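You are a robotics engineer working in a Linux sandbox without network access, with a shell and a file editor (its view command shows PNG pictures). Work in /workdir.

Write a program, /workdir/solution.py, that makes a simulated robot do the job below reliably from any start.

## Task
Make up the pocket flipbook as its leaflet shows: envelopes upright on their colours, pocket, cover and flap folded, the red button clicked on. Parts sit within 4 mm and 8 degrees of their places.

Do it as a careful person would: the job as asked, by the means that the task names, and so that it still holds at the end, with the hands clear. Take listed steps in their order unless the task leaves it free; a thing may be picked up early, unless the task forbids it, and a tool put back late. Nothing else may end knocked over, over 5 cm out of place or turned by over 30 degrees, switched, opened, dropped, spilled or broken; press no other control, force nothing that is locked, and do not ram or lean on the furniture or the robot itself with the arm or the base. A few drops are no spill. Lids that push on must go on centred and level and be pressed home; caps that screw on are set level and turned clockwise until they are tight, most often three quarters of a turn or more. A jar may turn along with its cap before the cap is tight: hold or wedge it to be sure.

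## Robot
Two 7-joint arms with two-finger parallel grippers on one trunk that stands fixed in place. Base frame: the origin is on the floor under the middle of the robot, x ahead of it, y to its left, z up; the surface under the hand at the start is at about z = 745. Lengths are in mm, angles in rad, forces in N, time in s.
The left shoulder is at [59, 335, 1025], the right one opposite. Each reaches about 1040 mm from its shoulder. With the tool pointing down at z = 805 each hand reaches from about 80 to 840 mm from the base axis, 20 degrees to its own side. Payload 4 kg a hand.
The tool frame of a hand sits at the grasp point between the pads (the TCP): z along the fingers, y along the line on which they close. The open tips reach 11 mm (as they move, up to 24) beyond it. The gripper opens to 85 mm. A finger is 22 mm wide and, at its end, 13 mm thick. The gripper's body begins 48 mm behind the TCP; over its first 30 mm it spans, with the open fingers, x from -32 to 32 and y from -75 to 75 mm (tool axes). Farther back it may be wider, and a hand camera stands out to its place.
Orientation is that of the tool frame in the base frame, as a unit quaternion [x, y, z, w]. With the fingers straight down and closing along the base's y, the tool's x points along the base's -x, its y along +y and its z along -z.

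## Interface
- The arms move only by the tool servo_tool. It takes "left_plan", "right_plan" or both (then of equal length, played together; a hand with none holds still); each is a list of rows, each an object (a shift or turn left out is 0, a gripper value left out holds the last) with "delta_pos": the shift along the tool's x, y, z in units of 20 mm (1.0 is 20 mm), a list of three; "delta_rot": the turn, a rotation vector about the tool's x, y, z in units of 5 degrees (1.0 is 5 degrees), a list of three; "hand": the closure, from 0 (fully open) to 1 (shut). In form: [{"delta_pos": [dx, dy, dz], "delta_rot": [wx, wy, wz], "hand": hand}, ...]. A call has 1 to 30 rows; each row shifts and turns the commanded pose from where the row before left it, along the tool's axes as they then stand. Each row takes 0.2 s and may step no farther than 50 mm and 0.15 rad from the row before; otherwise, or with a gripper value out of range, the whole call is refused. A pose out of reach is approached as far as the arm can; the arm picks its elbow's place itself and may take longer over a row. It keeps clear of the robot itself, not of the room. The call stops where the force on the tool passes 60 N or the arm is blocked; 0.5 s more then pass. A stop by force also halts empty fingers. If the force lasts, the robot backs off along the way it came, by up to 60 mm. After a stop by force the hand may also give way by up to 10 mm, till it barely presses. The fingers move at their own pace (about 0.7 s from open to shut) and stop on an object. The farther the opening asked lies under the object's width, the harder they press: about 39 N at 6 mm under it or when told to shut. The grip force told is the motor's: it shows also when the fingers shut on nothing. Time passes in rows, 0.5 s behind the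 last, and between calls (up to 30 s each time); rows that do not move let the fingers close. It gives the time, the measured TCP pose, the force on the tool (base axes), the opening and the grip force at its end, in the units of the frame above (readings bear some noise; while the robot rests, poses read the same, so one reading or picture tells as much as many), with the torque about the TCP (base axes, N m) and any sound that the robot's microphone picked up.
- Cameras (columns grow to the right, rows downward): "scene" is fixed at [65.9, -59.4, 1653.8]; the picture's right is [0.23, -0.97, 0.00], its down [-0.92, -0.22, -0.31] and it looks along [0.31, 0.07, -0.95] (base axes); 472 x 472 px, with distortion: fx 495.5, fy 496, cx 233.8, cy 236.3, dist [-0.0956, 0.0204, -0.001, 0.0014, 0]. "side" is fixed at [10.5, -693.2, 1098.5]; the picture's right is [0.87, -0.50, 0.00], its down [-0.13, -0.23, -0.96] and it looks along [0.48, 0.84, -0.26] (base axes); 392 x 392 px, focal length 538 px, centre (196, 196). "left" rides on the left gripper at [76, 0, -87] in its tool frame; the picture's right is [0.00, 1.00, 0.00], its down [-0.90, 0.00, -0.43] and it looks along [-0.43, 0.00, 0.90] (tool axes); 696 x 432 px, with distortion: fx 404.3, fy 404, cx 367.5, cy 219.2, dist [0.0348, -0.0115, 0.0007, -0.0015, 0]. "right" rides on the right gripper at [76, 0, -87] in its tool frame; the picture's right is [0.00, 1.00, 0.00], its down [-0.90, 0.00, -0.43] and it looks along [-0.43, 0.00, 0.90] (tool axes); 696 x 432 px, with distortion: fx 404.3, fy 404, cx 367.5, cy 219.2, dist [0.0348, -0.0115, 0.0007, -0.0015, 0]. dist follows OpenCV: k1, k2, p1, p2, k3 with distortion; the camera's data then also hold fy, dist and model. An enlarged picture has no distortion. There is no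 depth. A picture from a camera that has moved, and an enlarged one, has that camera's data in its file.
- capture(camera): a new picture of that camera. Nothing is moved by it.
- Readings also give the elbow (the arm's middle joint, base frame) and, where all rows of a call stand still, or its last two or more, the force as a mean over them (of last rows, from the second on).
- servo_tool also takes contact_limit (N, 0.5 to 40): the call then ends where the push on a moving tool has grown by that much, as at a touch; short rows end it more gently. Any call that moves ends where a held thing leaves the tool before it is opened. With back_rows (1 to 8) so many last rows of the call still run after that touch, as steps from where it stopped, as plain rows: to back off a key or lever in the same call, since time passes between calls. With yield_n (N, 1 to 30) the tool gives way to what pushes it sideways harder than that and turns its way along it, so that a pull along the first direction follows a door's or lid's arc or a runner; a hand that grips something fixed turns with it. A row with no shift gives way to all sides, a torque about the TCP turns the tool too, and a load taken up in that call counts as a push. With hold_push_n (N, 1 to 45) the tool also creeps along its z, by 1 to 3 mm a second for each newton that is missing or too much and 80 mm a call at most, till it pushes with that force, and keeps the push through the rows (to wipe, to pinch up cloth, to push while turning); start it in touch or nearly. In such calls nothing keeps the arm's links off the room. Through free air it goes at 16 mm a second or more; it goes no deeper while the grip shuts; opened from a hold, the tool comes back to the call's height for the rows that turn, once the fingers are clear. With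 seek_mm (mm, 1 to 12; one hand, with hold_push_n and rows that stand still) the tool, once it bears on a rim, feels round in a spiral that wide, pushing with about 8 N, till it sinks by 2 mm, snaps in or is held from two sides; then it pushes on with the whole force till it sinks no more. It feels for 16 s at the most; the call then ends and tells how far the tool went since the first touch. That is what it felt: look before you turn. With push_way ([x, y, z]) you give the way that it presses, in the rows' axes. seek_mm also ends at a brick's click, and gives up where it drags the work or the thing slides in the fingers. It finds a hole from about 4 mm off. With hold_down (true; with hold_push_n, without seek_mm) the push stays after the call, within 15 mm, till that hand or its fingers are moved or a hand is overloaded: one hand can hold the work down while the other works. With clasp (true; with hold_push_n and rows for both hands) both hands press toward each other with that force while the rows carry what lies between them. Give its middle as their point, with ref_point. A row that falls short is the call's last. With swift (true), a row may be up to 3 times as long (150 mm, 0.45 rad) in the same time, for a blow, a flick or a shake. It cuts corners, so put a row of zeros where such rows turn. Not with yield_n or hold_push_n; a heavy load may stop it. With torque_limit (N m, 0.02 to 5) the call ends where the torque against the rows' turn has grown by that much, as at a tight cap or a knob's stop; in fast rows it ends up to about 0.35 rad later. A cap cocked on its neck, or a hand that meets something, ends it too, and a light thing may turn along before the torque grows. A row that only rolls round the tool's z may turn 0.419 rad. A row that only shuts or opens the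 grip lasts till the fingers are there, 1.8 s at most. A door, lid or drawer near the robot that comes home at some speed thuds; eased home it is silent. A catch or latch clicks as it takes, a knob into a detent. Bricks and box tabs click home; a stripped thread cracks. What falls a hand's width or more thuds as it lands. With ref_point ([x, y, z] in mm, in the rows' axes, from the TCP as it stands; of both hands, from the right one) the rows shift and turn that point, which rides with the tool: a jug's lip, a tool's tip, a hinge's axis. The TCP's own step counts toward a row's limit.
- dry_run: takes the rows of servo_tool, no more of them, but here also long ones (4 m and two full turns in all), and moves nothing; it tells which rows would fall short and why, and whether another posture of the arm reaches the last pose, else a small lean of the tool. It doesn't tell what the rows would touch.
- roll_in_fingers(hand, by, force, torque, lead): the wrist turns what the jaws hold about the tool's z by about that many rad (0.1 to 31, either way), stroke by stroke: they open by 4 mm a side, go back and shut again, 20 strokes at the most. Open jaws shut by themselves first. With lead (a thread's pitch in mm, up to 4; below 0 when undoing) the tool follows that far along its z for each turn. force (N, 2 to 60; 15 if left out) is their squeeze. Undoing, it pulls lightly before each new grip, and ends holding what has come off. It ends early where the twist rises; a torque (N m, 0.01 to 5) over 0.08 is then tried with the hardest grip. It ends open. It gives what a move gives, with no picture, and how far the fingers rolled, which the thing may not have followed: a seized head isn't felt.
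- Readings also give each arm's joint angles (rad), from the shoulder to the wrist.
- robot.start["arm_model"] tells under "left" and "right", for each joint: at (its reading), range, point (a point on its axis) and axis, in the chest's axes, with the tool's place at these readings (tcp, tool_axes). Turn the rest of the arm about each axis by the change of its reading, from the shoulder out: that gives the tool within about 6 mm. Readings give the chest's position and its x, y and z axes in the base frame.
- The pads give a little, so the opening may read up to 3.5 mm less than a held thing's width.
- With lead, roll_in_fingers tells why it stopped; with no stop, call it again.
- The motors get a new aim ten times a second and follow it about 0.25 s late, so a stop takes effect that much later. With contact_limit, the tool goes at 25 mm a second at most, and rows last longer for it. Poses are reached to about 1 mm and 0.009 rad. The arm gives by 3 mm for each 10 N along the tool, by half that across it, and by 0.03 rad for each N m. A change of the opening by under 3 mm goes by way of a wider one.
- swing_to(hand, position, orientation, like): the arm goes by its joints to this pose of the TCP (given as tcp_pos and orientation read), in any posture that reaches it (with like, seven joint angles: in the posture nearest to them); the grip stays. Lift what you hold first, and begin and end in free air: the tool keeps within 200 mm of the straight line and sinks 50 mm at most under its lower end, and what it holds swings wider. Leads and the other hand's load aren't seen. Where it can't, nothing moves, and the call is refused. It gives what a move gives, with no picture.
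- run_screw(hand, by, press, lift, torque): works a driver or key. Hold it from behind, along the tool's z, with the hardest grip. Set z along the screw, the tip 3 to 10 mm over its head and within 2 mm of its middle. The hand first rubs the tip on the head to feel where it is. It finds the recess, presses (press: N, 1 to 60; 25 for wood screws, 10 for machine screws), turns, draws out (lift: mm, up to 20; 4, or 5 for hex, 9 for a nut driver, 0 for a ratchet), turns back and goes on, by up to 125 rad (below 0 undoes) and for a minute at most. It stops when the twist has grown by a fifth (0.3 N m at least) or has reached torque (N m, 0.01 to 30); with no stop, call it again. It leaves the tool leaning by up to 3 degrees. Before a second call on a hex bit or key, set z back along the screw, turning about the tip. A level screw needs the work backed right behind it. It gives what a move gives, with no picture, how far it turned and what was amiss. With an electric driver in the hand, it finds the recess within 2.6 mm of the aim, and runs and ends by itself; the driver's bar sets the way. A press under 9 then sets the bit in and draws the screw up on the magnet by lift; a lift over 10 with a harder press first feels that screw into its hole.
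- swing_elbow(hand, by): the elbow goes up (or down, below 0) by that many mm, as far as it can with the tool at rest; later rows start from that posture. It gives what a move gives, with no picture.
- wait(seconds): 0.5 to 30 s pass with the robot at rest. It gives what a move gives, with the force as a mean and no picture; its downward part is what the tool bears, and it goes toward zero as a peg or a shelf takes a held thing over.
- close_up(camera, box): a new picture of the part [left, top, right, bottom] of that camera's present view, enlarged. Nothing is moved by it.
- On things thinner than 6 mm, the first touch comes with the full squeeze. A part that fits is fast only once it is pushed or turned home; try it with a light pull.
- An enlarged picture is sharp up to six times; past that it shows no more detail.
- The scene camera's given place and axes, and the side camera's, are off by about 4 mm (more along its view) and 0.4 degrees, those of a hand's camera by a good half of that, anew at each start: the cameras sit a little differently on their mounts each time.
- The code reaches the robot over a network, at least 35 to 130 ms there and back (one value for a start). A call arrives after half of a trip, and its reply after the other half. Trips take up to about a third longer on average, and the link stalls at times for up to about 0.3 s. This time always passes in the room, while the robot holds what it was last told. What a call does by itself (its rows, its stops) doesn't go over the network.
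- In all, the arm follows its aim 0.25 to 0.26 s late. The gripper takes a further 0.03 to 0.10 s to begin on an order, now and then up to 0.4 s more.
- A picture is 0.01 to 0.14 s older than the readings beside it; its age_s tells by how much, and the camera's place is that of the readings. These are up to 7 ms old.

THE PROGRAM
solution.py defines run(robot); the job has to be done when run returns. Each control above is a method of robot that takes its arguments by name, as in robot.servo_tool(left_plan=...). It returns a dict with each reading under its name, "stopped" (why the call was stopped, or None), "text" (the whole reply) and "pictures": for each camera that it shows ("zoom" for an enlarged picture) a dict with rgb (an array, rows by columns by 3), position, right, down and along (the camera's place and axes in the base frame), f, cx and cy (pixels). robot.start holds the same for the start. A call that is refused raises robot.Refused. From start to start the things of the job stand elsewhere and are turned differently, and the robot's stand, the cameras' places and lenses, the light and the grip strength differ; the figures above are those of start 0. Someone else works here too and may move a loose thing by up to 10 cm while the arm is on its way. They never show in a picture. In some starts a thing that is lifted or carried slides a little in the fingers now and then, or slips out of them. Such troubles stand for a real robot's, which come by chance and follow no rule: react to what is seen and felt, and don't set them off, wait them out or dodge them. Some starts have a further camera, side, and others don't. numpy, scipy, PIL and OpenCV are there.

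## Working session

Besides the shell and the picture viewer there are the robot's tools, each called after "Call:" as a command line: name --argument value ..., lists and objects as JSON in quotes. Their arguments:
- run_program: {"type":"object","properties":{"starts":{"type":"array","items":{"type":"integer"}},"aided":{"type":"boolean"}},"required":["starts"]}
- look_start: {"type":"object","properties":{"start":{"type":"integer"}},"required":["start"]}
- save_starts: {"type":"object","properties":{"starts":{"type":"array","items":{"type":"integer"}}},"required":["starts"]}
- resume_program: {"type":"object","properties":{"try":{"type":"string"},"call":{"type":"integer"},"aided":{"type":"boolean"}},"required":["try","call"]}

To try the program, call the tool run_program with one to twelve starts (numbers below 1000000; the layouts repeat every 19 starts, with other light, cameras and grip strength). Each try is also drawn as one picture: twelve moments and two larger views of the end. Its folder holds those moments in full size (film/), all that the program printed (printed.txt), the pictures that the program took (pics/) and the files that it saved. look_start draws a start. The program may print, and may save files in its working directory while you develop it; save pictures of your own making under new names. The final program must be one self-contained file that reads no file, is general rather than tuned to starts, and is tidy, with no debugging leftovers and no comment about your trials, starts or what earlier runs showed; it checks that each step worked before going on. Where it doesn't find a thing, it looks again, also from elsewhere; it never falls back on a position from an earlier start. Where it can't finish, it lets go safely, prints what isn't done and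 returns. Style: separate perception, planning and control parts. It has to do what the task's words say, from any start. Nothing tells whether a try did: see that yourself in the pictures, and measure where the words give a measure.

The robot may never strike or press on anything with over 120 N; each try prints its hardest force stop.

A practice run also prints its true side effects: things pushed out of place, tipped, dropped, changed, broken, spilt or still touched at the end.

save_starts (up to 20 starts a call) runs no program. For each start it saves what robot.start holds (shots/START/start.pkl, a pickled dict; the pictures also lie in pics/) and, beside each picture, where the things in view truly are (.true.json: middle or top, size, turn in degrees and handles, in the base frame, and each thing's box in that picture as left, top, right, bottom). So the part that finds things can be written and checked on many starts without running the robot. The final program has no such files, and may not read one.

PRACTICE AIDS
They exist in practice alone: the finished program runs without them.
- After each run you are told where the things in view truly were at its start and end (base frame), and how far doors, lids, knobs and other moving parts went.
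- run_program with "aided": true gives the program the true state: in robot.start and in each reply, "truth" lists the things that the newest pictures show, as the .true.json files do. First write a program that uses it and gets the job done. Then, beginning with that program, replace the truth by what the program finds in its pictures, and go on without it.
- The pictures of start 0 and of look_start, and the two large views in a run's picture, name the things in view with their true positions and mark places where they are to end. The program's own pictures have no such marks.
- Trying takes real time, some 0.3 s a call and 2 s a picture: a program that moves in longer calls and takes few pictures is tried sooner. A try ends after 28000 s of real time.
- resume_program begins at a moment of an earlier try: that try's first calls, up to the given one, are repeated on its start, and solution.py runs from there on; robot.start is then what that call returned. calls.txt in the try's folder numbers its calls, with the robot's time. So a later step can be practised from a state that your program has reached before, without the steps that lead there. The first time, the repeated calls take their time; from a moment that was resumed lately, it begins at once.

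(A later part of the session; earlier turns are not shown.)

Call:
run_program --starts '[307,308,309,310,311,312,313,314,315,316,317,318]' --aided false

```text
start 307: the program ran to its end; ended at 642 s after 307 calls; force stops 0; side effects: none; picture: runs/126_start307/film.png
truly, at the start (base frame, mm): scored flipbook middle [452.0, -33.0, 755.0], turned -86.0 degrees; hook-backed envelope middle [480.0, 137.0, 759.0], turned -80.0 degrees; hook-backed envelope middle [407.0, -232.0, 759.0], turned -90.0 degrees; hook-backed envelope middle [493.0, -233.0, 759.0], turned -90.0 degrees; hook-backed envelope middle [395.0, 122.0, 759.0], turned -80.0 degrees; closure button middle [461.0, -135.0, 751.0], turned -157.0 degrees; snowy roof middle [472.0, 248.0, 775.0], turned -90.0 degrees; window wall middle [569.0, 280.0, 780.0], turned -90.0 degrees; tall fir half middle [631.0, 260.0, 797.0], turned -90.0 degrees; envelope rest middle [438.0, 130.0, 751.0], turned 10.0 degrees; envelope rest middle [450.0, -233.0, 751.0], turned 0.0 degrees; scored flipbook cover middle [446.0, 60.0, 751.0], turned to 6.9 degrees (shut 90.0, open 0.0); gable wall middle [631.0, 344.0, 806.0], turned -90.0 degrees; battery tea light middle [370.0, 255.0, 763.0], turned -90.0 degrees; short fir half middle [569.0, 364.0, 785.0], turned -90.0 degrees; scored flipbook spine middle [449.0, 14.0, 746.0], turned to -0.0 degrees (shut 90.0, open 0.0)
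truly, at the end (base frame, mm): scored flipbook middle [455.0, -72.0, 755.0], turned -85.0 degrees; hook-backed envelope middle [485.0, -66.0, 753.0], turned 95.0 degrees; hook-backed envelope middle [425.0, -74.0, 753.0], turned 96.0 degrees; hook-backed envelope middle [487.0, -69.0, 748.0], turned -86.0 degrees; hook-backed envelope middle [425.0, -75.0, 748.0], turned -85.0 degrees; closure button middle [457.0, -91.0, 764.0], turned 87.0 degrees; village base middle [400.0, 480.0, 754.0], turned -90.0 degrees; battery tea light middle [370.0, 255.0, 763.0], turned -90.0 degrees; snowy roof middle [472.0, 248.0, 775.0], turned -90.0 degrees; short fir half middle [569.0, 364.0, 785.0], turned -90.0 degrees; envelope rest middle [450.0, -233.0, 751.0], turned 0.0 degrees; window wall middle [569.0, 280.0, 780.0], turned -90.0 degrees; gable wall middle [631.0, 344.0, 806.0], turned -90.0 degrees; card holder middle [600.0, 480.0, 752.0], turned -90.0 degrees; envelope rest middle [437.0, 132.0, 751.0], turned 8.0 degrees; tall fir half middle [631.0, 260.0, 797.0], turned -90.0 degrees
truly, parts that move: scored flipbook cover turns from 90 (shut) to 0 (open) degrees: 6.9 at the start, 2.9 to 97.2 on the way, 87.3 at the end; scored flipbook spine turns from 90 (shut) to 0 (open) degrees: -0 at the start, -3.1 to 99.9 on the way, 92.4 at the end; scored flipbook closure flap turns from 90 (shut) to 0 (open) degrees: 22 at the start, 0 to 97.7 on the way, 95.6 at the end; scored flipbook wing turns from 90 (shut) to 0 (open) degrees: -0 at the start, -2 to 106 on the way, 83.4 at the end; scored flipbook pocket turns from 90 (shut) to 0 (open) degrees: 20 at the start, 5.7 to 97.7 on the way, 82.8 at the end; scored flipbook gusset turns from 90 (shut) to 0 (open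) degrees: -0 at the start, -0 to 99.7 on the way, 96 at the end
The flipbook is made up.

start 308: the program ran to its end; ended at 636 s after 332 calls; force stops 0; side effects: none; picture: runs/126_start308/film.png
truly, at the start (base frame, mm): scored flipbook middle [521.0, -45.0, 755.0], turned -111.0 degrees; hook-backed envelope middle [748.0, 43.0, 759.0], turned -132.0 degrees; hook-backed envelope middle [397.0, -134.0, 759.0], turned -134.0 degrees; hook-backed envelope middle [459.0, -194.0, 759.0], turned -134.0 degrees; hook-backed envelope middle [684.0, 101.0, 759.0], turned -132.0 degrees; closure button middle [407.0, -9.0, 751.0], turned 132.0 degrees; scored flipbook cover middle [554.0, 42.0, 751.0], turned to 6.9 degrees (shut 90.0, open 0.0); battery tea light middle [689.0, 237.0, 763.0], turned -135.0 degrees; scored flipbook spine middle [538.0, -1.0, 746.0], turned to -0.0 degrees (shut 90.0, open 0.0); snowy roof middle [757.0, 160.0, 775.0], turned -135.0 degrees; scored flipbook gusset middle [462.0, -23.0, 746.0], turned to -0.0 degrees (shut 90.0, open 0.0); scored flipbook pocket middle [443.0, -28.0, 751.0], turned to 20.0 degrees (shut 90.0, open 0.0); pocket flipbook leaflet middle [744.0, -286.0, 878.0], turned -134.0 degrees; envelope rest middle [716.0, 72.0, 751.0], turned -42.0 degrees; envelope rest middle [428.0, -164.0, 751.0], turned -44.0 degrees; scored flipbook closure flap middle [496.0, -111.0, 752.0], turned to 22.0 degrees (shut 90.0, open 0.0)
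truly, at the end (base frame, mm): scored flipbook middle [520.0, -52.0, 755.0], turned -111.0 degrees; hook-backed envelope middle [548.0, -62.0, 753.0], turned 69.0 degrees; hook-backed envelope middle [491.0, -39.0, 753.0], turned 69.0 degrees; hook-backed envelope middle [550.0, -63.0, 748.0], turned -111.0 degrees; hook-backed envelope middle [490.0, -39.0, 748.0], turned -111.0 degrees; closure button middle [513.0, -70.0, 764.0], turned 80.0 degrees; envelope rest middle [428.0, -164.0, 751.0], turned -44.0 degrees
truly, parts that move: scored flipbook cover turns from 90 (shut) to 0 (open) degrees: 6.9 at the start, 2.5 to 94 on the way, 90.6 at the end; scored flipbook spine turns from 90 (shut) to 0 (open) degrees: -0 at the start, -3.3 to 99.9 on the way, 89 at the end; scored flipbook gusset turns from 90 (shut) to 0 (open) degrees: -0 at the start, -0 to 86.3 on the way, 76.5 at the end; scored flipbook pocket turns from 90 (shut) to 0 (open) degrees: 20 at the start, 17.8 to 103.5 on the way, 102 at the end; scored flipbook closure flap turns from 90 (shut) to 0 (open) degrees: 22 at the start, -0.1 to 91.1 on the way, 89 at the end; scored flipbook wing turns from 90 (shut) to 0 (open) degrees: -0 at the start, -2.1 to 105.8 on the way, 90 at the end
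The flipbook is made up.

start 309: the program ran to its end; ended at 542 s after 292 calls; force stops 0; side effects: none; picture: runs/126_start309/film.png
truly, at the start (base frame, mm): scored flipbook middle [381.0, -38.0, 755.0], turned -96.0 degrees; hook-backed envelope middle [412.0, 212.0, 759.0], turned -87.0 degrees; hook-backed envelope middle [297.0, -158.0, 759.0], turned -106.0 degrees; hook-backed envelope middle [379.0, -182.0, 759.0], turned -106.0 degrees; hook-backed envelope middle [326.0, 207.0, 759.0], turned -87.0 degrees; closure button middle [276.0, 118.0, 751.0], turned 149.0 degrees; pocket flipbook leaflet middle [608.0, 22.0, 878.0], turned -77.0 degrees; scored flipbook closure flap middle [374.0, -108.0, 752.0], turned to 22.0 degrees (shut 90.0, open 0.0); tall fir half middle [531.0, 310.0, 797.0], turned -90.0 degrees; envelope rest middle [338.0, -170.0, 751.0], turned -16.0 degrees; scored flipbook wing middle [376.0, -86.0, 746.0], turned to -0.0 degrees (shut 90.0, open 0.0); window wall middle [469.0, 330.0, 780.0], turned -90.0 degrees; gable wall middle [531.0, 394.0, 806.0], turned -90.0 degrees; snowy roof middle [372.0, 298.0, 775.0], turned -90.0 degrees; envelope rest middle [369.0, 210.0, 751.0], turned 3.0 degrees; scored flipbook spine middle [386.0, 9.0, 746.0], turned to -0.0 degrees (shut 90.0, open 0.0)
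truly, at the end (base frame, mm): scored flipbook middle [383.0, -27.0, 755.0], turned -97.0 degrees; hook-backed envelope middle [415.0, -30.0, 753.0], turned 83.0 degrees; hook-backed envelope middle [354.0, -23.0, 753.0], turned 83.0 degrees; hook-backed envelope middle [415.0, -30.0, 748.0], turned -96.0 degrees; hook-backed envelope middle [353.0, -24.0, 748.0], turned -97.0 degrees; closure button middle [381.0, -46.0, 764.0], turned 113.0 degrees; door wall middle [469.0, 498.0, 796.0], turned -90.0 degrees; short fir half middle [469.0, 414.0, 785.0], turned -90.0 degrees; snowy roof middle [372.0, 298.0, 775.0], turned -90.0 degrees; village base middle [300.0, 530.0, 754.0], turned -90.0 degrees; window wall middle [469.0, 330.0, 780.0], turned -90.0 degrees; battery tea light middle [270.0, 305.0, 763.0], turned -90.0 degrees; gable wall middle [531.0, 394.0, 806.0], turned -90.0 degrees; window wall middle [469.0, 582.0, 790.0], turned -90.0 degrees; window wall middle [531.0, 478.0, 790.0], turned -90.0 degrees; tall fir half middle [531.0, 310.0, 797.0], turned -90.0 degrees
truly, parts that move: scored flipbook closure flap turns from 90 (shut) to 0 (open) degrees: 22 at the start, -0.3 to 92.5 on the way, 90.5 at the end; scored flipbook wing turns from 90 (shut) to 0 (open) degrees: -0 at the start, -1.6 to 104.3 on the way, 88.5 at the end; scored flipbook spine turns from 90 (shut) to 0 (open) degrees: -0 at the start, -3.2 to 99.9 on the way, 90 at the end; scored flipbook cover turns from 90 (shut) to 0 (open) degrees: 6.9 at the start, 2.9 to 94.4 on the way, 89.7 at the end; scored flipbook gusset turns from 90 (shut) to 0 (open) degrees: -0 at the start, -0 to 89.9 on the way, 79.7 at the end; scored flipbook pocket turns from 90 (shut) to 0 (open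) degrees: 20 at the start, 14.3 to 100.5 on the way, 98.9 at the end
The flipbook is made up.

start 310: the program ran to its end; ended at 586 s after 313 calls; force stops 0; side effects: none; picture: runs/126_start310/film.png
truly, at the start (base frame, mm): scored flipbook middle [456.0, 78.0, 755.0], turned -67.0 degrees; hook-backed envelope middle [435.0, 290.0, 759.0], turned -93.0 degrees; hook-backed envelope middle [393.0, -70.0, 759.0], turned -85.0 degrees; hook-backed envelope middle [478.0, -63.0, 759.0], turned -85.0 degrees; hook-backed envelope middle [349.0, 294.0, 759.0], turned -93.0 degrees; closure button middle [369.0, -136.0, 751.0], turned 19.0 degrees; envelope rest middle [435.0, -66.0, 751.0], turned 5.0 degrees; snowy roof middle [422.0, 398.0, 775.0], turned -90.0 degrees; window wall middle [519.0, 430.0, 780.0], turned -90.0 degrees; scored flipbook closure flap middle [483.0, 13.0, 752.0], turned to 22.0 degrees (shut 90.0, open 0.0); envelope rest middle [392.0, 292.0, 751.0], turned -3.0 degrees; tall fir half middle [581.0, 410.0, 797.0], turned -90.0 degrees; scored flipbook wing middle [475.0, 33.0, 746.0], turned to -0.0 degrees (shut 90.0, open 0.0); scored flipbook pocket middle [388.0, 37.0, 751.0], turned to 20.0 degrees (shut 90.0, open 0.0); scored flipbook gusset middle [399.0, 54.0, 746.0], turned to -0.0 degrees (shut 90.0, open 0.0); scored flipbook cover middle [420.0, 164.0, 751.0], turned to 6.9 degrees (shut 90.0, open 0.0)
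truly, at the end (base frame, mm): scored flipbook middle [452.0, 82.0, 755.0], turned -66.0 degrees; hook-backed envelope middle [480.0, 97.0, 753.0], turned 114.0 degrees; hook-backed envelope middle [422.0, 69.0, 753.0], turned 114.0 degrees; hook-backed envelope middle [481.0, 95.0, 748.0], turned -67.0 degrees; hook-backed envelope middle [424.0, 70.0, 748.0], turned -66.0 degrees; closure button middle [459.0, 64.0, 764.0], turned 12.0 degrees; snowy roof middle [422.0, 398.0, 775.0], turned -90.0 degrees; battery tea light middle [320.0, 405.0, 763.0], turned -90.0 degrees; window wall middle [519.0, 430.0, 780.0], turned -90.0 degrees; envelope rest middle [392.0, 292.0, 751.0], turned -3.0 degrees; short fir half middle [519.0, 514.0, 785.0], turned -90.0 degrees; village base middle [350.0, 630.0, 754.0], turned -90.0 degrees; gable wall middle [581.0, 494.0, 806.0], turned -90.0 degrees; door wall middle [519.0, 598.0, 796.0], turned -90.0 degrees; tall fir half middle [581.0, 410.0, 797.0], turned -90.0 degrees; window wall middle [581.0, 578.0, 790.0], turned -90.0 degrees
truly, parts that move: scored flipbook closure flap turns from 90 (shut) to 0 (open) degrees: 22 at the start, -0.1 to 95.8 on the way, 93.9 at the end; scored flipbook wing turns from 90 (shut) to 0 (open) degrees: -0 at the start, -1.7 to 105.5 on the way, 85.2 at the end; scored flipbook pocket turns from 90 (shut) to 0 (open) degrees: 20 at the start, 8.8 to 98.2 on the way, 81.7 at the end; scored flipbook gusset turns from 90 (shut) to 0 (open) degrees: -0 at the start, -0 to 104.7 on the way, 97.1 at the end; scored flipbook cover turns from 90 (shut) to 0 (open) degrees: 6.9 at the start, 1.3 to 94.5 on the way, 88.5 at the end; scored flipbook spine turns from 90 (shut) to 0 (open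) degrees: -0 at the start, -3.2 to 100.1 on the way, 91.2 at the end
The flipbook is made up.

start 311: the program ran to its end; ended at 550 s after 300 calls; force stops 0; side effects: none; picture: runs/126_start311/film.png
truly, at the start (base frame, mm): scored flipbook middle [372.0, 70.0, 755.0], turned -110.0 degrees; hook-backed envelope middle [348.0, 257.0, 759.0], turned -77.0 degrees; hook-backed envelope middle [298.0, -104.0, 759.0], turned -111.0 degrees; hook-backed envelope middle [378.0, -136.0, 759.0], turned -111.0 degrees; hook-backed envelope middle [265.0, 237.0, 759.0], turned -77.0 degrees; closure button middle [504.0, -165.0, 751.0], turned -15.0 degrees; pocket flipbook leaflet middle [661.0, 51.0, 878.0], turned -89.0 degrees; tall fir half middle [531.0, 360.0, 797.0], turned -90.0 degrees; window wall middle [469.0, 380.0, 780.0], turned -90.0 degrees; gable wall middle [531.0, 444.0, 806.0], turned -90.0 degrees; snowy roof middle [372.0, 348.0, 775.0], turned -90.0 degrees; short fir half middle [469.0, 464.0, 785.0], turned -90.0 degrees; envelope rest middle [338.0, -120.0, 751.0], turned -21.0 degrees; scored flipbook closure flap middle [348.0, 4.0, 752.0], turned to 22.0 degrees (shut 90.0, open 0.0); scored flipbook wing middle [355.0, 25.0, 746.0], turned to -0.0 degrees (shut 90.0, open 0.0); window wall middle [531.0, 528.0, 790.0], turned -90.0 degrees
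truly, at the end (base frame, mm): scored flipbook middle [369.0, 67.0, 755.0], turned -110.0 degrees; hook-backed envelope middle [401.0, 58.0, 753.0], turned 70.0 degrees; hook-backed envelope middle [342.0, 79.0, 753.0], turned 70.0 degrees; hook-backed envelope middle [400.0, 57.0, 748.0], turned -110.0 degrees; hook-backed envelope middle [341.0, 78.0, 748.0], turned -110.0 degrees; closure button middle [362.0, 50.0, 764.0], turned 10.0 degrees; snowy roof middle [372.0, 348.0, 775.0], turned -90.0 degrees; short fir half middle [469.0, 464.0, 785.0], turned -90.0 degrees; window wall middle [469.0, 380.0, 780.0], turned -90.0 degrees; battery tea light middle [270.0, 355.0, 763.0], turned -90.0 degrees; door wall middle [469.0, 548.0, 796.0], turned -90.0 degrees; gable wall middle [531.0, 444.0, 806.0], turned -90.0 degrees; village base middle [300.0, 580.0, 754.0], turned -90.0 degrees; tall fir half middle [531.0, 360.0, 797.0], turned -90.0 degrees; window wall middle [531.0, 528.0, 790.0], turned -90.0 degrees; envelope rest middle [307.0, 247.0, 751.0], turned 13.0 degrees
truly, parts that move: scored flipbook closure flap turns from 90 (shut) to 0 (open) degrees: 22 at the start, -0.2 to 93.5 on the way, 91.2 at the end; scored flipbook wing turns from 90 (shut) to 0 (open) degrees: -0 at the start, -1.9 to 105.1 on the way, 87.8 at the end; scored flipbook spine turns from 90 (shut) to 0 (open) degrees: -0 at the start, -3.2 to 99.9 on the way, 90 at the end; scored flipbook cover turns from 90 (shut) to 0 (open) degrees: 6.9 at the start, 2.8 to 93.3 on the way, 89.7 at the end; scored flipbook gusset turns from 90 (shut) to 0 (open) degrees: -0 at the start, -0 to 100.8 on the way, 97.7 at the end; scored flipbook pocket turns from 90 (shut) to 0 (open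) degrees: 20 at the start, 0.5 to 98.2 on the way, 81 at the end
The flipbook is made up.

start 312: the program ran to its end; ended at 670 s after 327 calls; force stops 0; side effects: none; picture: runs/126_start312/film.png
truly, at the start (base frame, mm): scored flipbook middle [342.0, -61.0, 755.0], turned -105.0 degrees; hook-backed envelope middle [364.0, 118.0, 759.0], turned -103.0 degrees; hook-backed envelope middle [304.0, -246.0, 759.0], turned -89.0 degrees; hook-backed envelope middle [390.0, -245.0, 759.0], turned -89.0 degrees; hook-backed envelope middle [280.0, 137.0, 759.0], turned -103.0 degrees; closure button middle [303.0, -178.0, 751.0], turned -86.0 degrees; tall fir half middle [531.0, 260.0, 797.0], turned -90.0 degrees; window wall middle [469.0, 280.0, 780.0], turned -90.0 degrees; gable wall middle [531.0, 344.0, 806.0], turned -90.0 degrees; pocket flipbook leaflet middle [636.0, -38.0, 878.0], turned -86.0 degrees; snowy roof middle [372.0, 248.0, 775.0], turned -90.0 degrees; short fir half middle [469.0, 364.0, 785.0], turned -90.0 degrees; scored flipbook cover middle [366.0, 29.0, 751.0], turned to 6.9 degrees (shut 90.0, open 0.0); envelope rest middle [322.0, 128.0, 751.0], turned -13.0 degrees; scored flipbook spine middle [354.0, -15.0, 746.0], turned to -0.0 degrees (shut 90.0, open 0.0); window wall middle [531.0, 428.0, 790.0], turned -90.0 degrees
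truly, at the end (base frame, mm): scored flipbook middle [376.0, -58.0, 755.0], turned -98.0 degrees; hook-backed envelope middle [407.0, -61.0, 753.0], turned 82.0 degrees; hook-backed envelope middle [345.0, -52.0, 753.0], turned 82.0 degrees; hook-backed envelope middle [407.0, -62.0, 748.0], turned -98.0 degrees; hook-backed envelope middle [348.0, -53.0, 748.0], turned -98.0 degrees; closure button middle [373.0, -77.0, 764.0], turned -48.0 degrees; door wall middle [469.0, 448.0, 796.0], turned -90.0 degrees; village base middle [300.0, 480.0, 754.0], turned -90.0 degrees; short fir half middle [469.0, 364.0, 785.0], turned -90.0 degrees; window wall middle [531.0, 428.0, 790.0], turned -90.0 degrees; gable wall middle [531.0, 344.0, 806.0], turned -90.0 degrees; snowy roof middle [372.0, 248.0, 775.0], turned -90.0 degrees; window wall middle [469.0, 280.0, 780.0], turned -90.0 degrees; card holder middle [500.0, 480.0, 752.0], turned -90.0 degrees; battery tea light middle [270.0, 255.0, 763.0], turned -90.0 degrees; envelope rest middle [347.0, -246.0, 751.0], turned 1.0 degrees
truly, parts that move: scored flipbook cover turns from 90 (shut) to 0 (open) degrees: 6.9 at the start, 2.8 to 91 on the way, 90.3 at the end; scored flipbook spine turns from 90 (shut) to 0 (open) degrees: -0 at the start, -3.2 to 99.9 on the way, 89.4 at the end; scored flipbook wing turns from 90 (shut) to 0 (open) degrees: -0 at the start, -1.8 to 101.4 on the way, 92 at the end; scored flipbook gusset turns from 90 (shut) to 0 (open) degrees: -0 at the start, -0 to 88.2 on the way, 80.8 at the end; scored flipbook closure flap turns from 90 (shut) to 0 (open) degrees: 22 at the start, -0.2 to 91.1 on the way, 87 at the end; scored flipbook pocket turns from 90 (shut) to 0 (open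) degrees: 20 at the start, 10.9 to 100.3 on the way, 97.9 at the end
The flipbook is made up.

start 313: the program ran to its end; ended at 553 s after 289 calls; force stops 0; side effects: none; picture: runs/126_start313/film.png
truly, at the start (base frame, mm): scored flipbook middle [387.0, 105.0, 755.0], turned -99.0 degrees; hook-backed envelope middle [419.0, 290.0, 759.0], turned -99.0 degrees; hook-backed envelope middle [325.0, -104.0, 759.0], turned -74.0 degrees; hook-backed envelope middle [408.0, -80.0, 759.0], turned -74.0 degrees; hook-backed envelope middle [334.0, 304.0, 759.0], turned -99.0 degrees; closure button middle [489.0, 64.0, 751.0], turned -100.0 degrees; snowy roof middle [422.0, 398.0, 775.0], turned -90.0 degrees; envelope rest middle [366.0, -92.0, 751.0], turned 16.0 degrees; scored flipbook closure flap middle [376.0, 35.0, 752.0], turned to 22.0 degrees (shut 90.0, open 0.0); window wall middle [519.0, 430.0, 780.0], turned -90.0 degrees; envelope rest middle [376.0, 297.0, 751.0], turned -9.0 degrees; scored flipbook wing middle [379.0, 57.0, 746.0], turned to -0.0 degrees (shut 90.0, open 0.0); tall fir half middle [581.0, 410.0, 797.0], turned -90.0 degrees; scored flipbook cover middle [400.0, 197.0, 751.0], turned to 6.9 degrees (shut 90.0, open 0.0); scored flipbook pocket middle [307.0, 105.0, 751.0], turned to 20.0 degrees (shut 90.0, open 0.0); battery tea light middle [320.0, 405.0, 763.0], turned -90.0 degrees
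truly, at the end (base frame, mm): scored flipbook middle [383.0, 94.0, 755.0], turned -99.0 degrees; hook-backed envelope middle [415.0, 91.0, 753.0], turned 81.0 degrees; hook-backed envelope middle [355.0, 99.0, 753.0], turned 82.0 degrees; hook-backed envelope middle [415.0, 89.0, 748.0], turned -99.0 degrees; hook-backed envelope middle [354.0, 99.0, 748.0], turned -99.0 degrees; closure button middle [380.0, 75.0, 764.0], turned -64.0 degrees; snowy roof middle [422.0, 398.0, 775.0], turned -90.0 degrees; battery tea light middle [320.0, 405.0, 763.0], turned -90.0 degrees; window wall middle [519.0, 430.0, 780.0], turned -90.0 degrees; envelope rest middle [376.0, 297.0, 751.0], turned -9.0 degrees; short fir half middle [519.0, 514.0, 785.0], turned -90.0 degrees; village base middle [350.0, 630.0, 754.0], turned -90.0 degrees; gable wall middle [581.0, 494.0, 806.0], turned -90.0 degrees; door wall middle [519.0, 598.0, 796.0], turned -90.0 degrees; tall fir half middle [581.0, 410.0, 797.0], turned -90.0 degrees; window wall middle [581.0, 578.0, 790.0], turned -90.0 degrees
truly, parts that move: scored flipbook closure flap turns from 90 (shut) to 0 (open) degrees: 22 at the start, -0.1 to 92.6 on the way, 90.7 at the end; scored flipbook wing turns from 90 (shut) to 0 (open) degrees: -0 at the start, -1.9 to 106.7 on the way, 88.4 at the end; scored flipbook cover turns from 90 (shut) to 0 (open) degrees: 6.9 at the start, 2.9 to 98.3 on the way, 92 at the end; scored flipbook pocket turns from 90 (shut) to 0 (open) degrees: 20 at the start, 4.5 to 98.4 on the way, 89.5 at the end; scored flipbook spine turns from 90 (shut) to 0 (open) degrees: -0 at the start, -3.2 to 99.8 on the way, 87.7 at the end; scored flipbook gusset turns from 90 (shut) to 0 (open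) degrees: -0 at the start, -0 to 92.5 on the way, 89.3 at the end
The flipbook is made up.

start 314: the program ran to its end; ended at 536 s after 283 calls; force stops 0; side effects: none; picture: runs/126_start314/film.png
truly, at the start (base frame, mm): scored flipbook middle [428.0, 43.0, 755.0], turned -67.0 degrees; hook-backed envelope middle [527.0, 235.0, 759.0], turned -103.0 degrees; hook-backed envelope middle [409.0, -122.0, 759.0], turned -86.0 degrees; hook-backed envelope middle [495.0, -117.0, 759.0], turned -86.0 degrees; hook-backed envelope middle [443.0, 255.0, 759.0], turned -103.0 degrees; closure button middle [338.0, -78.0, 751.0], turned -162.0 degrees; window wall middle [569.0, 380.0, 780.0], turned -90.0 degrees; snowy roof middle [472.0, 348.0, 775.0], turned -90.0 degrees; tall fir half middle [631.0, 360.0, 797.0], turned -90.0 degrees; gable wall middle [631.0, 444.0, 806.0], turned -90.0 degrees; short fir half middle [569.0, 464.0, 785.0], turned -90.0 degrees; envelope rest middle [485.0, 245.0, 751.0], turned -13.0 degrees; battery tea light middle [370.0, 355.0, 763.0], turned -90.0 degrees; door wall middle [569.0, 548.0, 796.0], turned -90.0 degrees; window wall middle [631.0, 528.0, 790.0], turned -90.0 degrees; envelope rest middle [452.0, -120.0, 751.0], turned 4.0 degrees
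truly, at the end (base frame, mm): scored flipbook middle [429.0, 39.0, 755.0], turned -67.0 degrees; hook-backed envelope middle [457.0, 53.0, 753.0], turned 113.0 degrees; hook-backed envelope middle [401.0, 28.0, 753.0], turned 113.0 degrees; hook-backed envelope middle [459.0, 52.0, 748.0], turned -67.0 degrees; hook-backed envelope middle [401.0, 27.0, 748.0], turned -67.0 degrees; closure button middle [436.0, 21.0, 764.0], turned -170.0 degrees; battery tea light middle [370.0, 355.0, 763.0], turned -90.0 degrees; snowy roof middle [472.0, 348.0, 775.0], turned -90.0 degrees; village base middle [400.0, 580.0, 754.0], turned -90.0 degrees; short fir half middle [569.0, 464.0, 785.0], turned -90.0 degrees; window wall middle [569.0, 380.0, 780.0], turned -90.0 degrees; envelope rest middle [485.0, 245.0, 751.0], turned -13.0 degrees; gable wall middle [631.0, 444.0, 806.0], turned -90.0 degrees; tall fir half middle [631.0, 360.0, 797.0], turned -90.0 degrees; card holder middle [600.0, 580.0, 752.0], turned -90.0 degrees; envelope rest middle [452.0, -120.0, 751.0], turned 4.0 degrees
truly, parts that move: scored flipbook closure flap turns from 90 (shut) to 0 (open) degrees: 22 at the start, -0.1 to 93 on the way, 90.8 at the end; scored flipbook wing turns from 90 (shut) to 0 (open) degrees: -0 at the start, -1.8 to 101.7 on the way, 88.2 at the end; scored flipbook pocket turns from 90 (shut) to 0 (open) degrees: 20 at the start, 8.9 to 97.7 on the way, 85.4 at the end; scored flipbook spine turns from 90 (shut) to 0 (open) degrees: -0 at the start, -3.2 to 99.9 on the way, 93.4 at the end; scored flipbook cover turns from 90 (shut) to 0 (open) degrees: 6.9 at the start, 2.8 to 98.3 on the way, 86.3 at the end; scored flipbook gusset turns from 90 (shut) to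 0 (open) degrees: -0 at the start, -0 to 100 on the way, 93.3 at the end
The flipbook is made up.

start 315: the program ran to its end; ended at 608 s after 291 calls; force stops 0; side effects: none; picture: runs/126_start315/film.png
truly, at the start (base frame, mm): scored flipbook middle [373.0, -65.0, 755.0], turned -92.0 degrees; hook-backed envelope middle [446.0, 160.0, 759.0], turned -91.0 degrees; hook-backed envelope middle [263.0, -203.0, 759.0], turned -93.0 degrees; hook-backed envelope middle [349.0, -208.0, 759.0], turned -93.0 degrees; hook-backed envelope middle [360.0, 162.0, 759.0], turned -91.0 degrees; closure button middle [480.0, 88.0, 751.0], turned -111.0 degrees; pocket flipbook leaflet middle [658.0, 9.0, 878.0], turned -76.0 degrees; tall fir half middle [531.0, 310.0, 797.0], turned -90.0 degrees; envelope rest middle [403.0, 161.0, 751.0], turned -1.0 degrees; window wall middle [469.0, 330.0, 780.0], turned -90.0 degrees; scored flipbook closure flap middle [370.0, -135.0, 752.0], turned to 22.0 degrees (shut 90.0, open 0.0); envelope rest middle [306.0, -206.0, 751.0], turned -3.0 degrees; snowy roof middle [372.0, 298.0, 775.0], turned -90.0 degrees; gable wall middle [531.0, 394.0, 806.0], turned -90.0 degrees; scored flipbook wing middle [371.0, -113.0, 746.0], turned to -0.0 degrees (shut 90.0, open 0.0); scored flipbook cover middle [375.0, 29.0, 751.0], turned to 6.9 degrees (shut 90.0, open 0.0)
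truly, at the end (base frame, mm): scored flipbook middle [378.0, -50.0, 755.0], turned -93.0 degrees; hook-backed envelope middle [409.0, -48.0, 753.0], turned 87.0 degrees; hook-backed envelope middle [347.0, -45.0, 753.0], turned 87.0 degrees; hook-backed envelope middle [408.0, -51.0, 748.0], turned -92.0 degrees; hook-backed envelope middle [349.0, -48.0, 748.0], turned -92.0 degrees; closure button middle [377.0, -69.0, 764.0], turned -68.0 degrees; short fir half middle [469.0, 414.0, 785.0], turned -90.0 degrees; door wall middle [469.0, 498.0, 796.0], turned -90.0 degrees; snowy roof middle [372.0, 298.0, 775.0], turned -90.0 degrees; village base middle [300.0, 530.0, 754.0], turned -90.0 degrees; window wall middle [469.0, 330.0, 780.0], turned -90.0 degrees; battery tea light middle [270.0, 305.0, 763.0], turned -90.0 degrees; gable wall middle [531.0, 394.0, 806.0], turned -90.0 degrees; window wall middle [469.0, 582.0, 790.0], turned -90.0 degrees; window wall middle [531.0, 478.0, 790.0], turned -90.0 degrees; tall fir half middle [531.0, 310.0, 797.0], turned -90.0 degrees
truly, parts that move: scored flipbook closure flap turns from 90 (shut) to 0 (open) degrees: 22 at the start, -0.2 to 92.2 on the way, 88.1 at the end; scored flipbook wing turns from 90 (shut) to 0 (open) degrees: -0 at the start, -1.8 to 103.9 on the way, 91 at the end; scored flipbook cover turns from 90 (shut) to 0 (open) degrees: 6.9 at the start, 2.8 to 101 on the way, 96.5 at the end; scored flipbook spine turns from 90 (shut) to 0 (open) degrees: -0 at the start, -3.2 to 99.9 on the way, 83.1 at the end; scored flipbook gusset turns from 90 (shut) to 0 (open) degrees: -0 at the start, -0 to 102.8 on the way, 98.5 at the end; scored flipbook pocket turns from 90 (shut) to 0 (open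) degrees: 20 at the start, 0 to 99.2 on the way, 80.2 at the end
The flipbook is made up.

start 316: the program ran to its end; ended at 573 s after 296 calls; force stops 0; side effects: none; picture: runs/126_start316/film.png
truly, at the start (base frame, mm): scored flipbook middle [481.0, -29.0, 755.0], turned -109.0 degrees; hook-backed envelope middle [483.0, 156.0, 759.0], turned -87.0 degrees; hook-backed envelope middle [431.0, -257.0, 759.0], turned -75.0 degrees; hook-backed envelope middle [514.0, -235.0, 759.0], turned -75.0 degrees; hook-backed envelope middle [397.0, 151.0, 759.0], turned -87.0 degrees; closure button middle [338.0, 53.0, 751.0], turned -123.0 degrees; snowy roof middle [472.0, 248.0, 775.0], turned -90.0 degrees; envelope rest middle [440.0, 153.0, 751.0], turned 3.0 degrees; scored flipbook cover middle [511.0, 60.0, 751.0], turned to 6.9 degrees (shut 90.0, open 0.0); envelope rest middle [472.0, -246.0, 751.0], turned 15.0 degrees; battery tea light middle [370.0, 255.0, 763.0], turned -90.0 degrees; scored flipbook closure flap middle [459.0, -95.0, 752.0], turned to 22.0 degrees (shut 90.0, open 0.0); window wall middle [569.0, 280.0, 780.0], turned -90.0 degrees; scored flipbook spine middle [496.0, 16.0, 746.0], turned to -0.0 degrees (shut 90.0, open 0.0); scored flipbook pocket middle [403.0, -14.0, 751.0], turned to 20.0 degrees (shut 90.0, open 0.0); scored flipbook gusset middle [422.0, -9.0, 746.0], turned to -0.0 degrees (shut 90.0, open 0.0)
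truly, at the end (base frame, mm): scored flipbook middle [488.0, 20.0, 758.0], turned -111.0 degrees; hook-backed envelope middle [551.0, 96.0, 755.0], turned -111.0 degrees; hook-backed envelope middle [493.0, 119.0, 762.0], turned -112.0 degrees; hook-backed envelope middle [518.0, 9.0, 749.0], turned -111.0 degrees; hook-backed envelope middle [484.0, 131.0, 761.0], turned -114.0 degrees; closure button middle [589.0, 25.0, 751.0], turned -123.0 degrees; village base middle [400.0, 480.0, 754.0], turned -90.0 degrees; battery tea light middle [370.0, 255.0, 763.0], turned -90.0 degrees; door wall middle [569.0, 448.0, 796.0], turned -90.0 degrees; snowy roof middle [472.0, 248.0, 775.0], turned -90.0 degrees; short fir half middle [569.0, 364.0, 785.0], turned -90.0 degrees; window wall middle [569.0, 532.0, 790.0], turned -90.0 degrees; envelope rest middle [472.0, -246.0, 751.0], turned 15.0 degrees; window wall middle [569.0, 280.0, 780.0], turned -90.0 degrees; window wall middle [631.0, 428.0, 790.0], turned -90.0 degrees; gable wall middle [631.0, 344.0, 806.0], turned -90.0 degrees
truly, parts that move: scored flipbook cover turns from 90 (shut) to 0 (open) degrees: 6.9 at the start, 2.1 to 12.4 on the way, 7.2 at the end; scored flipbook closure flap turns from 90 (shut) to 0 (open) degrees: 22 at the start, 21.9 to 22 on the way, 21.9 at the end; scored flipbook spine turns from 90 (shut) to 0 (open) degrees: -0 at the start, -3.8 to 5.2 on the way, -0 at the end; scored flipbook pocket turns from 90 (shut) to 0 (open) degrees: 20 at the start, 20 to 20 on the way, 20 at the end; scored flipbook gusset turns from 90 (shut) to 0 (open) degrees: -0 at the start, -0 to 1.4 on the way, 1.3 at the end; scored flipbook wing turns from 90 (shut) to 0 (open) degrees: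 -0 at the start, -0 to 0.7 on the way, 0.6 at the end
Stopped, as the pocket did not fold over. Not done: the pocket, the cover, the flap, the button, the last check.

start 317: the program ran to its end; ended at 734 s after 348 calls; force stops 0; side effects: none; picture: runs/126_start317/film.png
truly, at the start (base frame, mm): scored flipbook middle [381.0, -88.0, 755.0], turned -74.0 degrees; hook-backed envelope middle [397.0, 87.0, 759.0], turned -91.0 degrees; hook-backed envelope middle [323.0, -283.0, 759.0], turned -106.0 degrees; hook-backed envelope middle [405.0, -306.0, 759.0], turned -106.0 degrees; hook-backed envelope middle [311.0, 88.0, 759.0], turned -91.0 degrees; closure button middle [279.0, -41.0, 751.0], turned -109.0 degrees; tall fir half middle [531.0, 210.0, 797.0], turned -90.0 degrees; window wall middle [469.0, 230.0, 780.0], turned -90.0 degrees; gable wall middle [531.0, 294.0, 806.0], turned -90.0 degrees; snowy roof middle [372.0, 198.0, 775.0], turned -90.0 degrees; short fir half middle [469.0, 314.0, 785.0], turned -90.0 degrees; pocket flipbook leaflet middle [626.0, -107.0, 878.0], turned -87.0 degrees; envelope rest middle [354.0, 87.0, 751.0], turned -1.0 degrees; envelope rest middle [364.0, -294.0, 751.0], turned -16.0 degrees; window wall middle [531.0, 378.0, 790.0], turned -90.0 degrees; scored flipbook cover middle [355.0, 1.0, 751.0], turned to 6.9 degrees (shut 90.0, open 0.0)
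truly, at the end (base frame, mm): scored flipbook middle [411.0, -92.0, 755.0], turned -94.0 degrees; hook-backed envelope middle [443.0, -94.0, 753.0], turned 86.0 degrees; hook-backed envelope middle [381.0, -89.0, 753.0], turned 86.0 degrees; hook-backed envelope middle [442.0, -94.0, 748.0], turned -94.0 degrees; hook-backed envelope middle [381.0, -89.0, 748.0], turned -94.0 degrees; closure button middle [410.0, -111.0, 764.0], turned 173.0 degrees; village base middle [300.0, 430.0, 754.0], turned -90.0 degrees; door wall middle [469.0, 398.0, 796.0], turned -90.0 degrees; window wall middle [469.0, 482.0, 790.0], turned -90.0 degrees; short fir half middle [469.0, 314.0, 785.0], turned -90.0 degrees; envelope rest middle [364.0, -294.0, 751.0], turned -16.0 degrees; gable wall middle [531.0, 462.0, 796.0], turned -90.0 degrees; window wall middle [531.0, 378.0, 790.0], turned -90.0 degrees; card holder middle [500.0, 430.0, 752.0], turned -90.0 degrees; gable wall middle [531.0, 294.0, 806.0], turned -90.0 degrees; window wall middle [469.0, 230.0, 780.0], turned -90.0 degrees
truly, parts that move: scored flipbook cover turns from 90 (shut) to 0 (open) degrees: 6.9 at the start, 2.8 to 90.2 on the way, 85.1 at the end; scored flipbook spine turns from 90 (shut) to 0 (open) degrees: -0 at the start, -3.2 to 99.9 on the way, 94.5 at the end; scored flipbook gusset turns from 90 (shut) to 0 (open) degrees: -0 at the start, -0 to 101.1 on the way, 96.4 at the end; scored flipbook wing turns from 90 (shut) to 0 (open) degrees: -0 at the start, -2.2 to 98 on the way, 90.2 at the end; scored flipbook pocket turns from 90 (shut) to 0 (open) degrees: 20 at the start, 2.2 to 98.2 on the way, 82.4 at the end; scored flipbook closure flap turns from 90 (shut) to 0 (open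) degrees: 22 at the start, -0.2 to 91.6 on the way, 88.8 at the end
The flipbook is made up.

start 318: the program ran to its end; ended at 653 s after 306 calls; force stops 0; side effects: none; picture: runs/126_start318/film.png
truly, at the start (base frame, mm): scored flipbook middle [382.0, -55.0, 755.0], turned -86.0 degrees; hook-backed envelope middle [420.0, 162.0, 759.0], turned -96.0 degrees; hook-backed envelope middle [269.0, -161.0, 759.0], turned -114.0 degrees; hook-backed envelope middle [347.0, -196.0, 759.0], turned -114.0 degrees; hook-backed envelope middle [335.0, 170.0, 759.0], turned -96.0 degrees; closure button middle [237.0, 56.0, 751.0], turned -135.0 degrees; envelope rest middle [377.0, 166.0, 751.0], turned -6.0 degrees; scored flipbook cover middle [376.0, 38.0, 751.0], turned to 6.9 degrees (shut 90.0, open 0.0); snowy roof middle [372.0, 298.0, 775.0], turned -90.0 degrees; tall fir half middle [531.0, 310.0, 797.0], turned -90.0 degrees; window wall middle [469.0, 330.0, 780.0], turned -90.0 degrees; scored flipbook closure flap middle [387.0, -125.0, 752.0], turned to 22.0 degrees (shut 90.0, open 0.0); pocket flipbook leaflet middle [661.0, -1.0, 878.0], turned -102.0 degrees; scored flipbook spine middle [379.0, -7.0, 746.0], turned to -0.0 degrees (shut 90.0, open 0.0); scored flipbook wing middle [386.0, -103.0, 746.0], turned to -0.0 degrees (shut 90.0, open 0.0); envelope rest middle [308.0, -179.0, 751.0], turned -24.0 degrees
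truly, at the end (base frame, mm): scored flipbook middle [381.0, -54.0, 755.0], turned -87.0 degrees; hook-backed envelope middle [413.0, -48.0, 753.0], turned 93.0 degrees; hook-backed envelope middle [350.0, -55.0, 753.0], turned 93.0 degrees; hook-backed envelope middle [413.0, -52.0, 748.0], turned -87.0 degrees; hook-backed envelope middle [351.0, -55.0, 748.0], turned -86.0 degrees; closure button middle [382.0, -73.0, 764.0], turned 139.0 degrees; door wall middle [469.0, 498.0, 796.0], turned -90.0 degrees; short fir half middle [469.0, 414.0, 785.0], turned -90.0 degrees; snowy roof middle [372.0, 298.0, 775.0], turned -90.0 degrees; village base middle [300.0, 530.0, 754.0], turned -90.0 degrees; window wall middle [469.0, 330.0, 780.0], turned -90.0 degrees; gable wall middle [531.0, 394.0, 806.0], turned -90.0 degrees; battery tea light middle [270.0, 305.0, 763.0], turned -90.0 degrees; window wall middle [531.0, 478.0, 790.0], turned -90.0 degrees; tall fir half middle [531.0, 310.0, 797.0], turned -90.0 degrees; card holder middle [500.0, 530.0, 752.0], turned -90.0 degrees
truly, parts that move: scored flipbook cover turns from 90 (shut) to 0 (open) degrees: 6.9 at the start, 2.9 to 97.1 on the way, 89.8 at the end; scored flipbook closure flap turns from 90 (shut) to 0 (open) degrees: 22 at the start, -0.2 to 95.1 on the way, 89.3 at the end; scored flipbook spine turns from 90 (shut) to 0 (open) degrees: -0 at the start, -3.2 to 99.9 on the way, 89.8 at the end; scored flipbook wing turns from 90 (shut) to 0 (open) degrees: -0 at the start, -1.8 to 102.9 on the way, 89.8 at the end; scored flipbook gusset turns from 90 (shut) to 0 (open) degrees: -0 at the start, -0 to 92.8 on the way, 87.8 at the end; scored flipbook pocket turns from 90 (shut) to 0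 (open) degrees: 20 at the start, 10.8 to 101.7 on the way, 90.9 at the end
The flipbook is made up.
```

View /workdir/runs/126_start316/film.png

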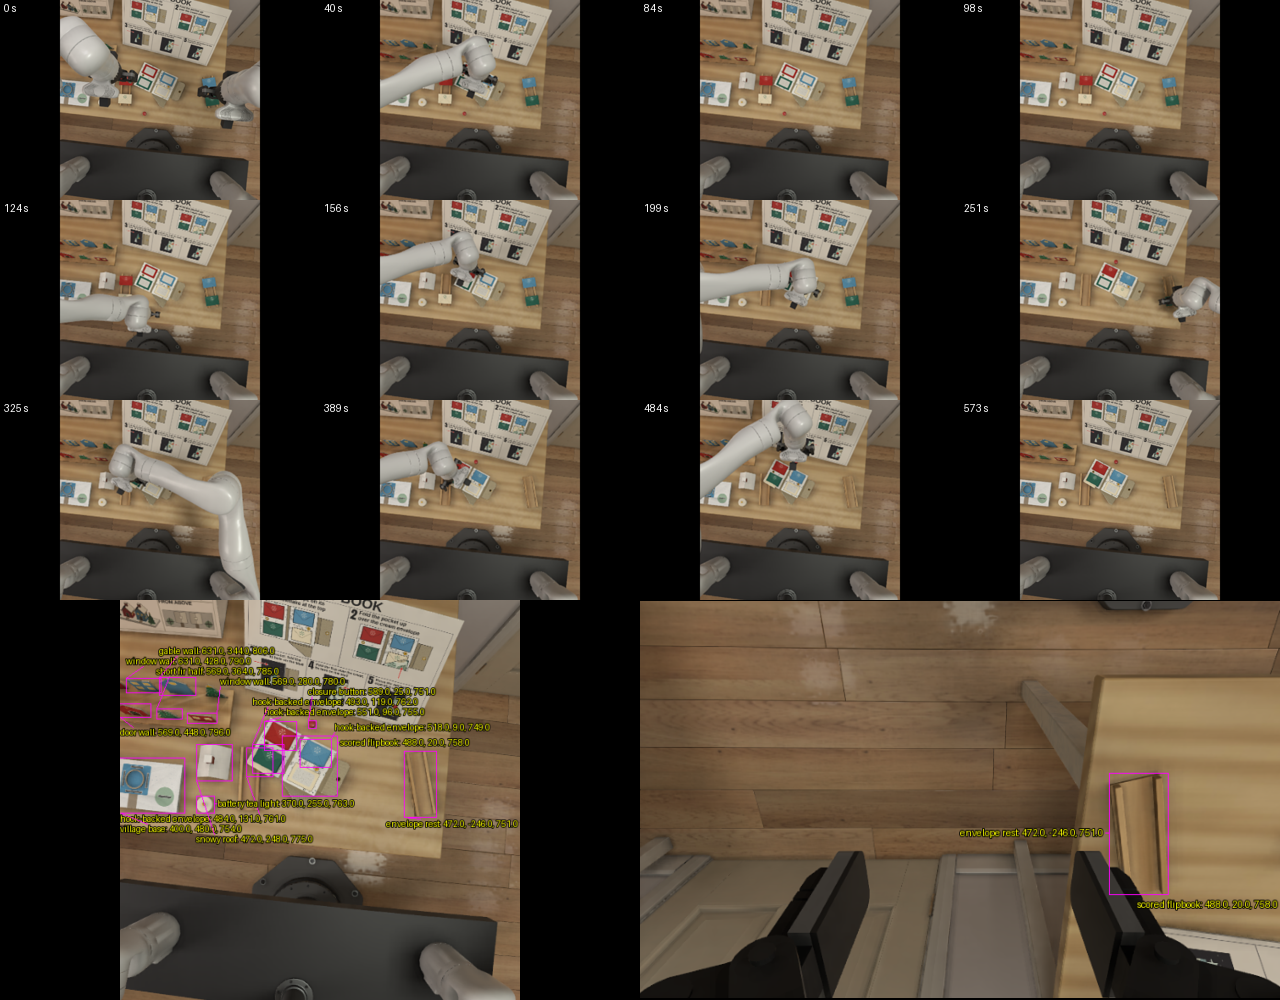

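```bash
cd /workdir; cmp solution.py old/cand_125.py && echo "solution = cand_125"; ls runs/126_start316; ls runs/126_start316/pics | tr '\n' ' '; head -c 600 runs/126_start316/calls.txt
```

```text
solution = cand_125
calls.txt
film
film.png
pics
printed.txt
solution.py
000_left.json 000_left.png 000_right.json 000_right.png 000_scene.json 000_scene.png 000_side.json 000_side.png 004_scene.json 004_scene.png 007_left.json 007_left.png 009_left.json 009_left.png 012_left.json 012_left.png 017_right.json 017_right.png 019_right.json 019_right.png 022_right.json 022_right.png 025_scene.json 025_scene.png 028_left.json 028_left.png 030_left.json 030_left.png 034_right.json 034_right.png 037_right.json 037_right.png 041_left.json 041_left.png 045_left.json 045_left.png 047_left.json 047_left.png 064_left.json 064_left.png 067_left.json 067_left.png 069_left.json 069_left.png 079_left.json 079_left.png 082_left.json 082_left.png 090_left.json 090_left.png 100_left.json 100_left.png 102_left.json 102_left.png 112_left.json 112_left.png 114_left.json 114_left.png 120_left.json 120_left.png 132_right.json 132_right.png 134_right.json 134_right.png 141_right.json 141_right.png 143_right.json 143_right.png 149_right.json 149_right.png 158_right.json 158_right.png 160_right.json 160_right.png 173_right.json 173_right.png 177_right.json 177_right.png 179_right.json 179_right.png 190_right.json 190_right.png 192_right.json 192_right.png 194_right.json 194_right.png 203_right.json 203_right.png 207_left.json 207_left.png 210_left.json 210_left.png 212_left.json 212_left.png 215_left.json 215_left.png 218_left.json 218_left.png 220_left.json 220_left.png 228_left.json 228_left.png 231_left.json 231_left.png 235_left.json 235_left.png 237_left.json 237_left.png 239_left.json 239_left.png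 248_left.json 248_left.png 250_left.json 250_left.png 258_left.json 258_left.png 262_left.json 262_left.png 264_left.json 264_left.png 272_left.json 272_left.png 274_left.json 274_left.png 281_left.json 281_left.png 284_left.json 284_left.png 285_left.json 285_left.png 294_left.json 294_left.png 296_left.json 296_left.png 298_left.json 298_left.png 300_left.json 300_left.png 304_left.json 304_left.png 310_left.json 310_left.png 312_left.json 312_left.png 314_left.json 314_left.png 316_left.json 316_left.png 321_left.json 321_left.png 326_left.json 326_left.png 328_left.json 328_left.png 332_left.json 332_left.png 1 4.5 s swing_to
2 7.8 s swing_to
3 7.8 s capture
4 24.5 s swing_to
5 24.6 s capture
6 26.7 s swing_to
7 26.8 s capture
8 39.8 s swing_to
9 39.9 s capture
10 47.2 s swing_to
11 62.9 s swing_to
12 63.0 s capture
13 66.6 s swing_to
14 66.7 s capture
15 77.1 s swing_to
16 77.1 s capture
17 84.2 s swing_to
18 84.3 s capture
19 91.7 s swing_to
20 91.8 s capture
21 93.5 s swing_to
22 93.5 s capture
23 97.7 s swing_to
24 101.5 s swing_to
25 101.6 s capture
26 103.3 s swing_to
27 103.3 s capture
28 106.8 s swing_to
29 111.6 s swing_to
30 111.7 s capture
31 117.7 s servo_tool
32 118.9 s swing_to
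33 119
```

```bash
cd /workdir && cmp solution.py old/cand_125.py && echo same && ls runs/126_start316 && cat runs/126_start316/printed.txt && wc -l src/*.py
```

```text
same
calls.txt
film
film.png
pics
printed.txt
solution.py
Stopped, as the pocket did not fold over. Not done: the pocket, the cover, the flap, the button, the last check.
   174 src/a_geom.py
   157 src/b_view.py
   317 src/b_w_fit.py
   139 src/c_kin.py
    36 src/d_hand.py
   428 src/d_plan.py
   218 src/e_ctl.py
   148 src/f_find.py
   547 src/f_job.py
    83 src/x_dev.py
  2247 total
```

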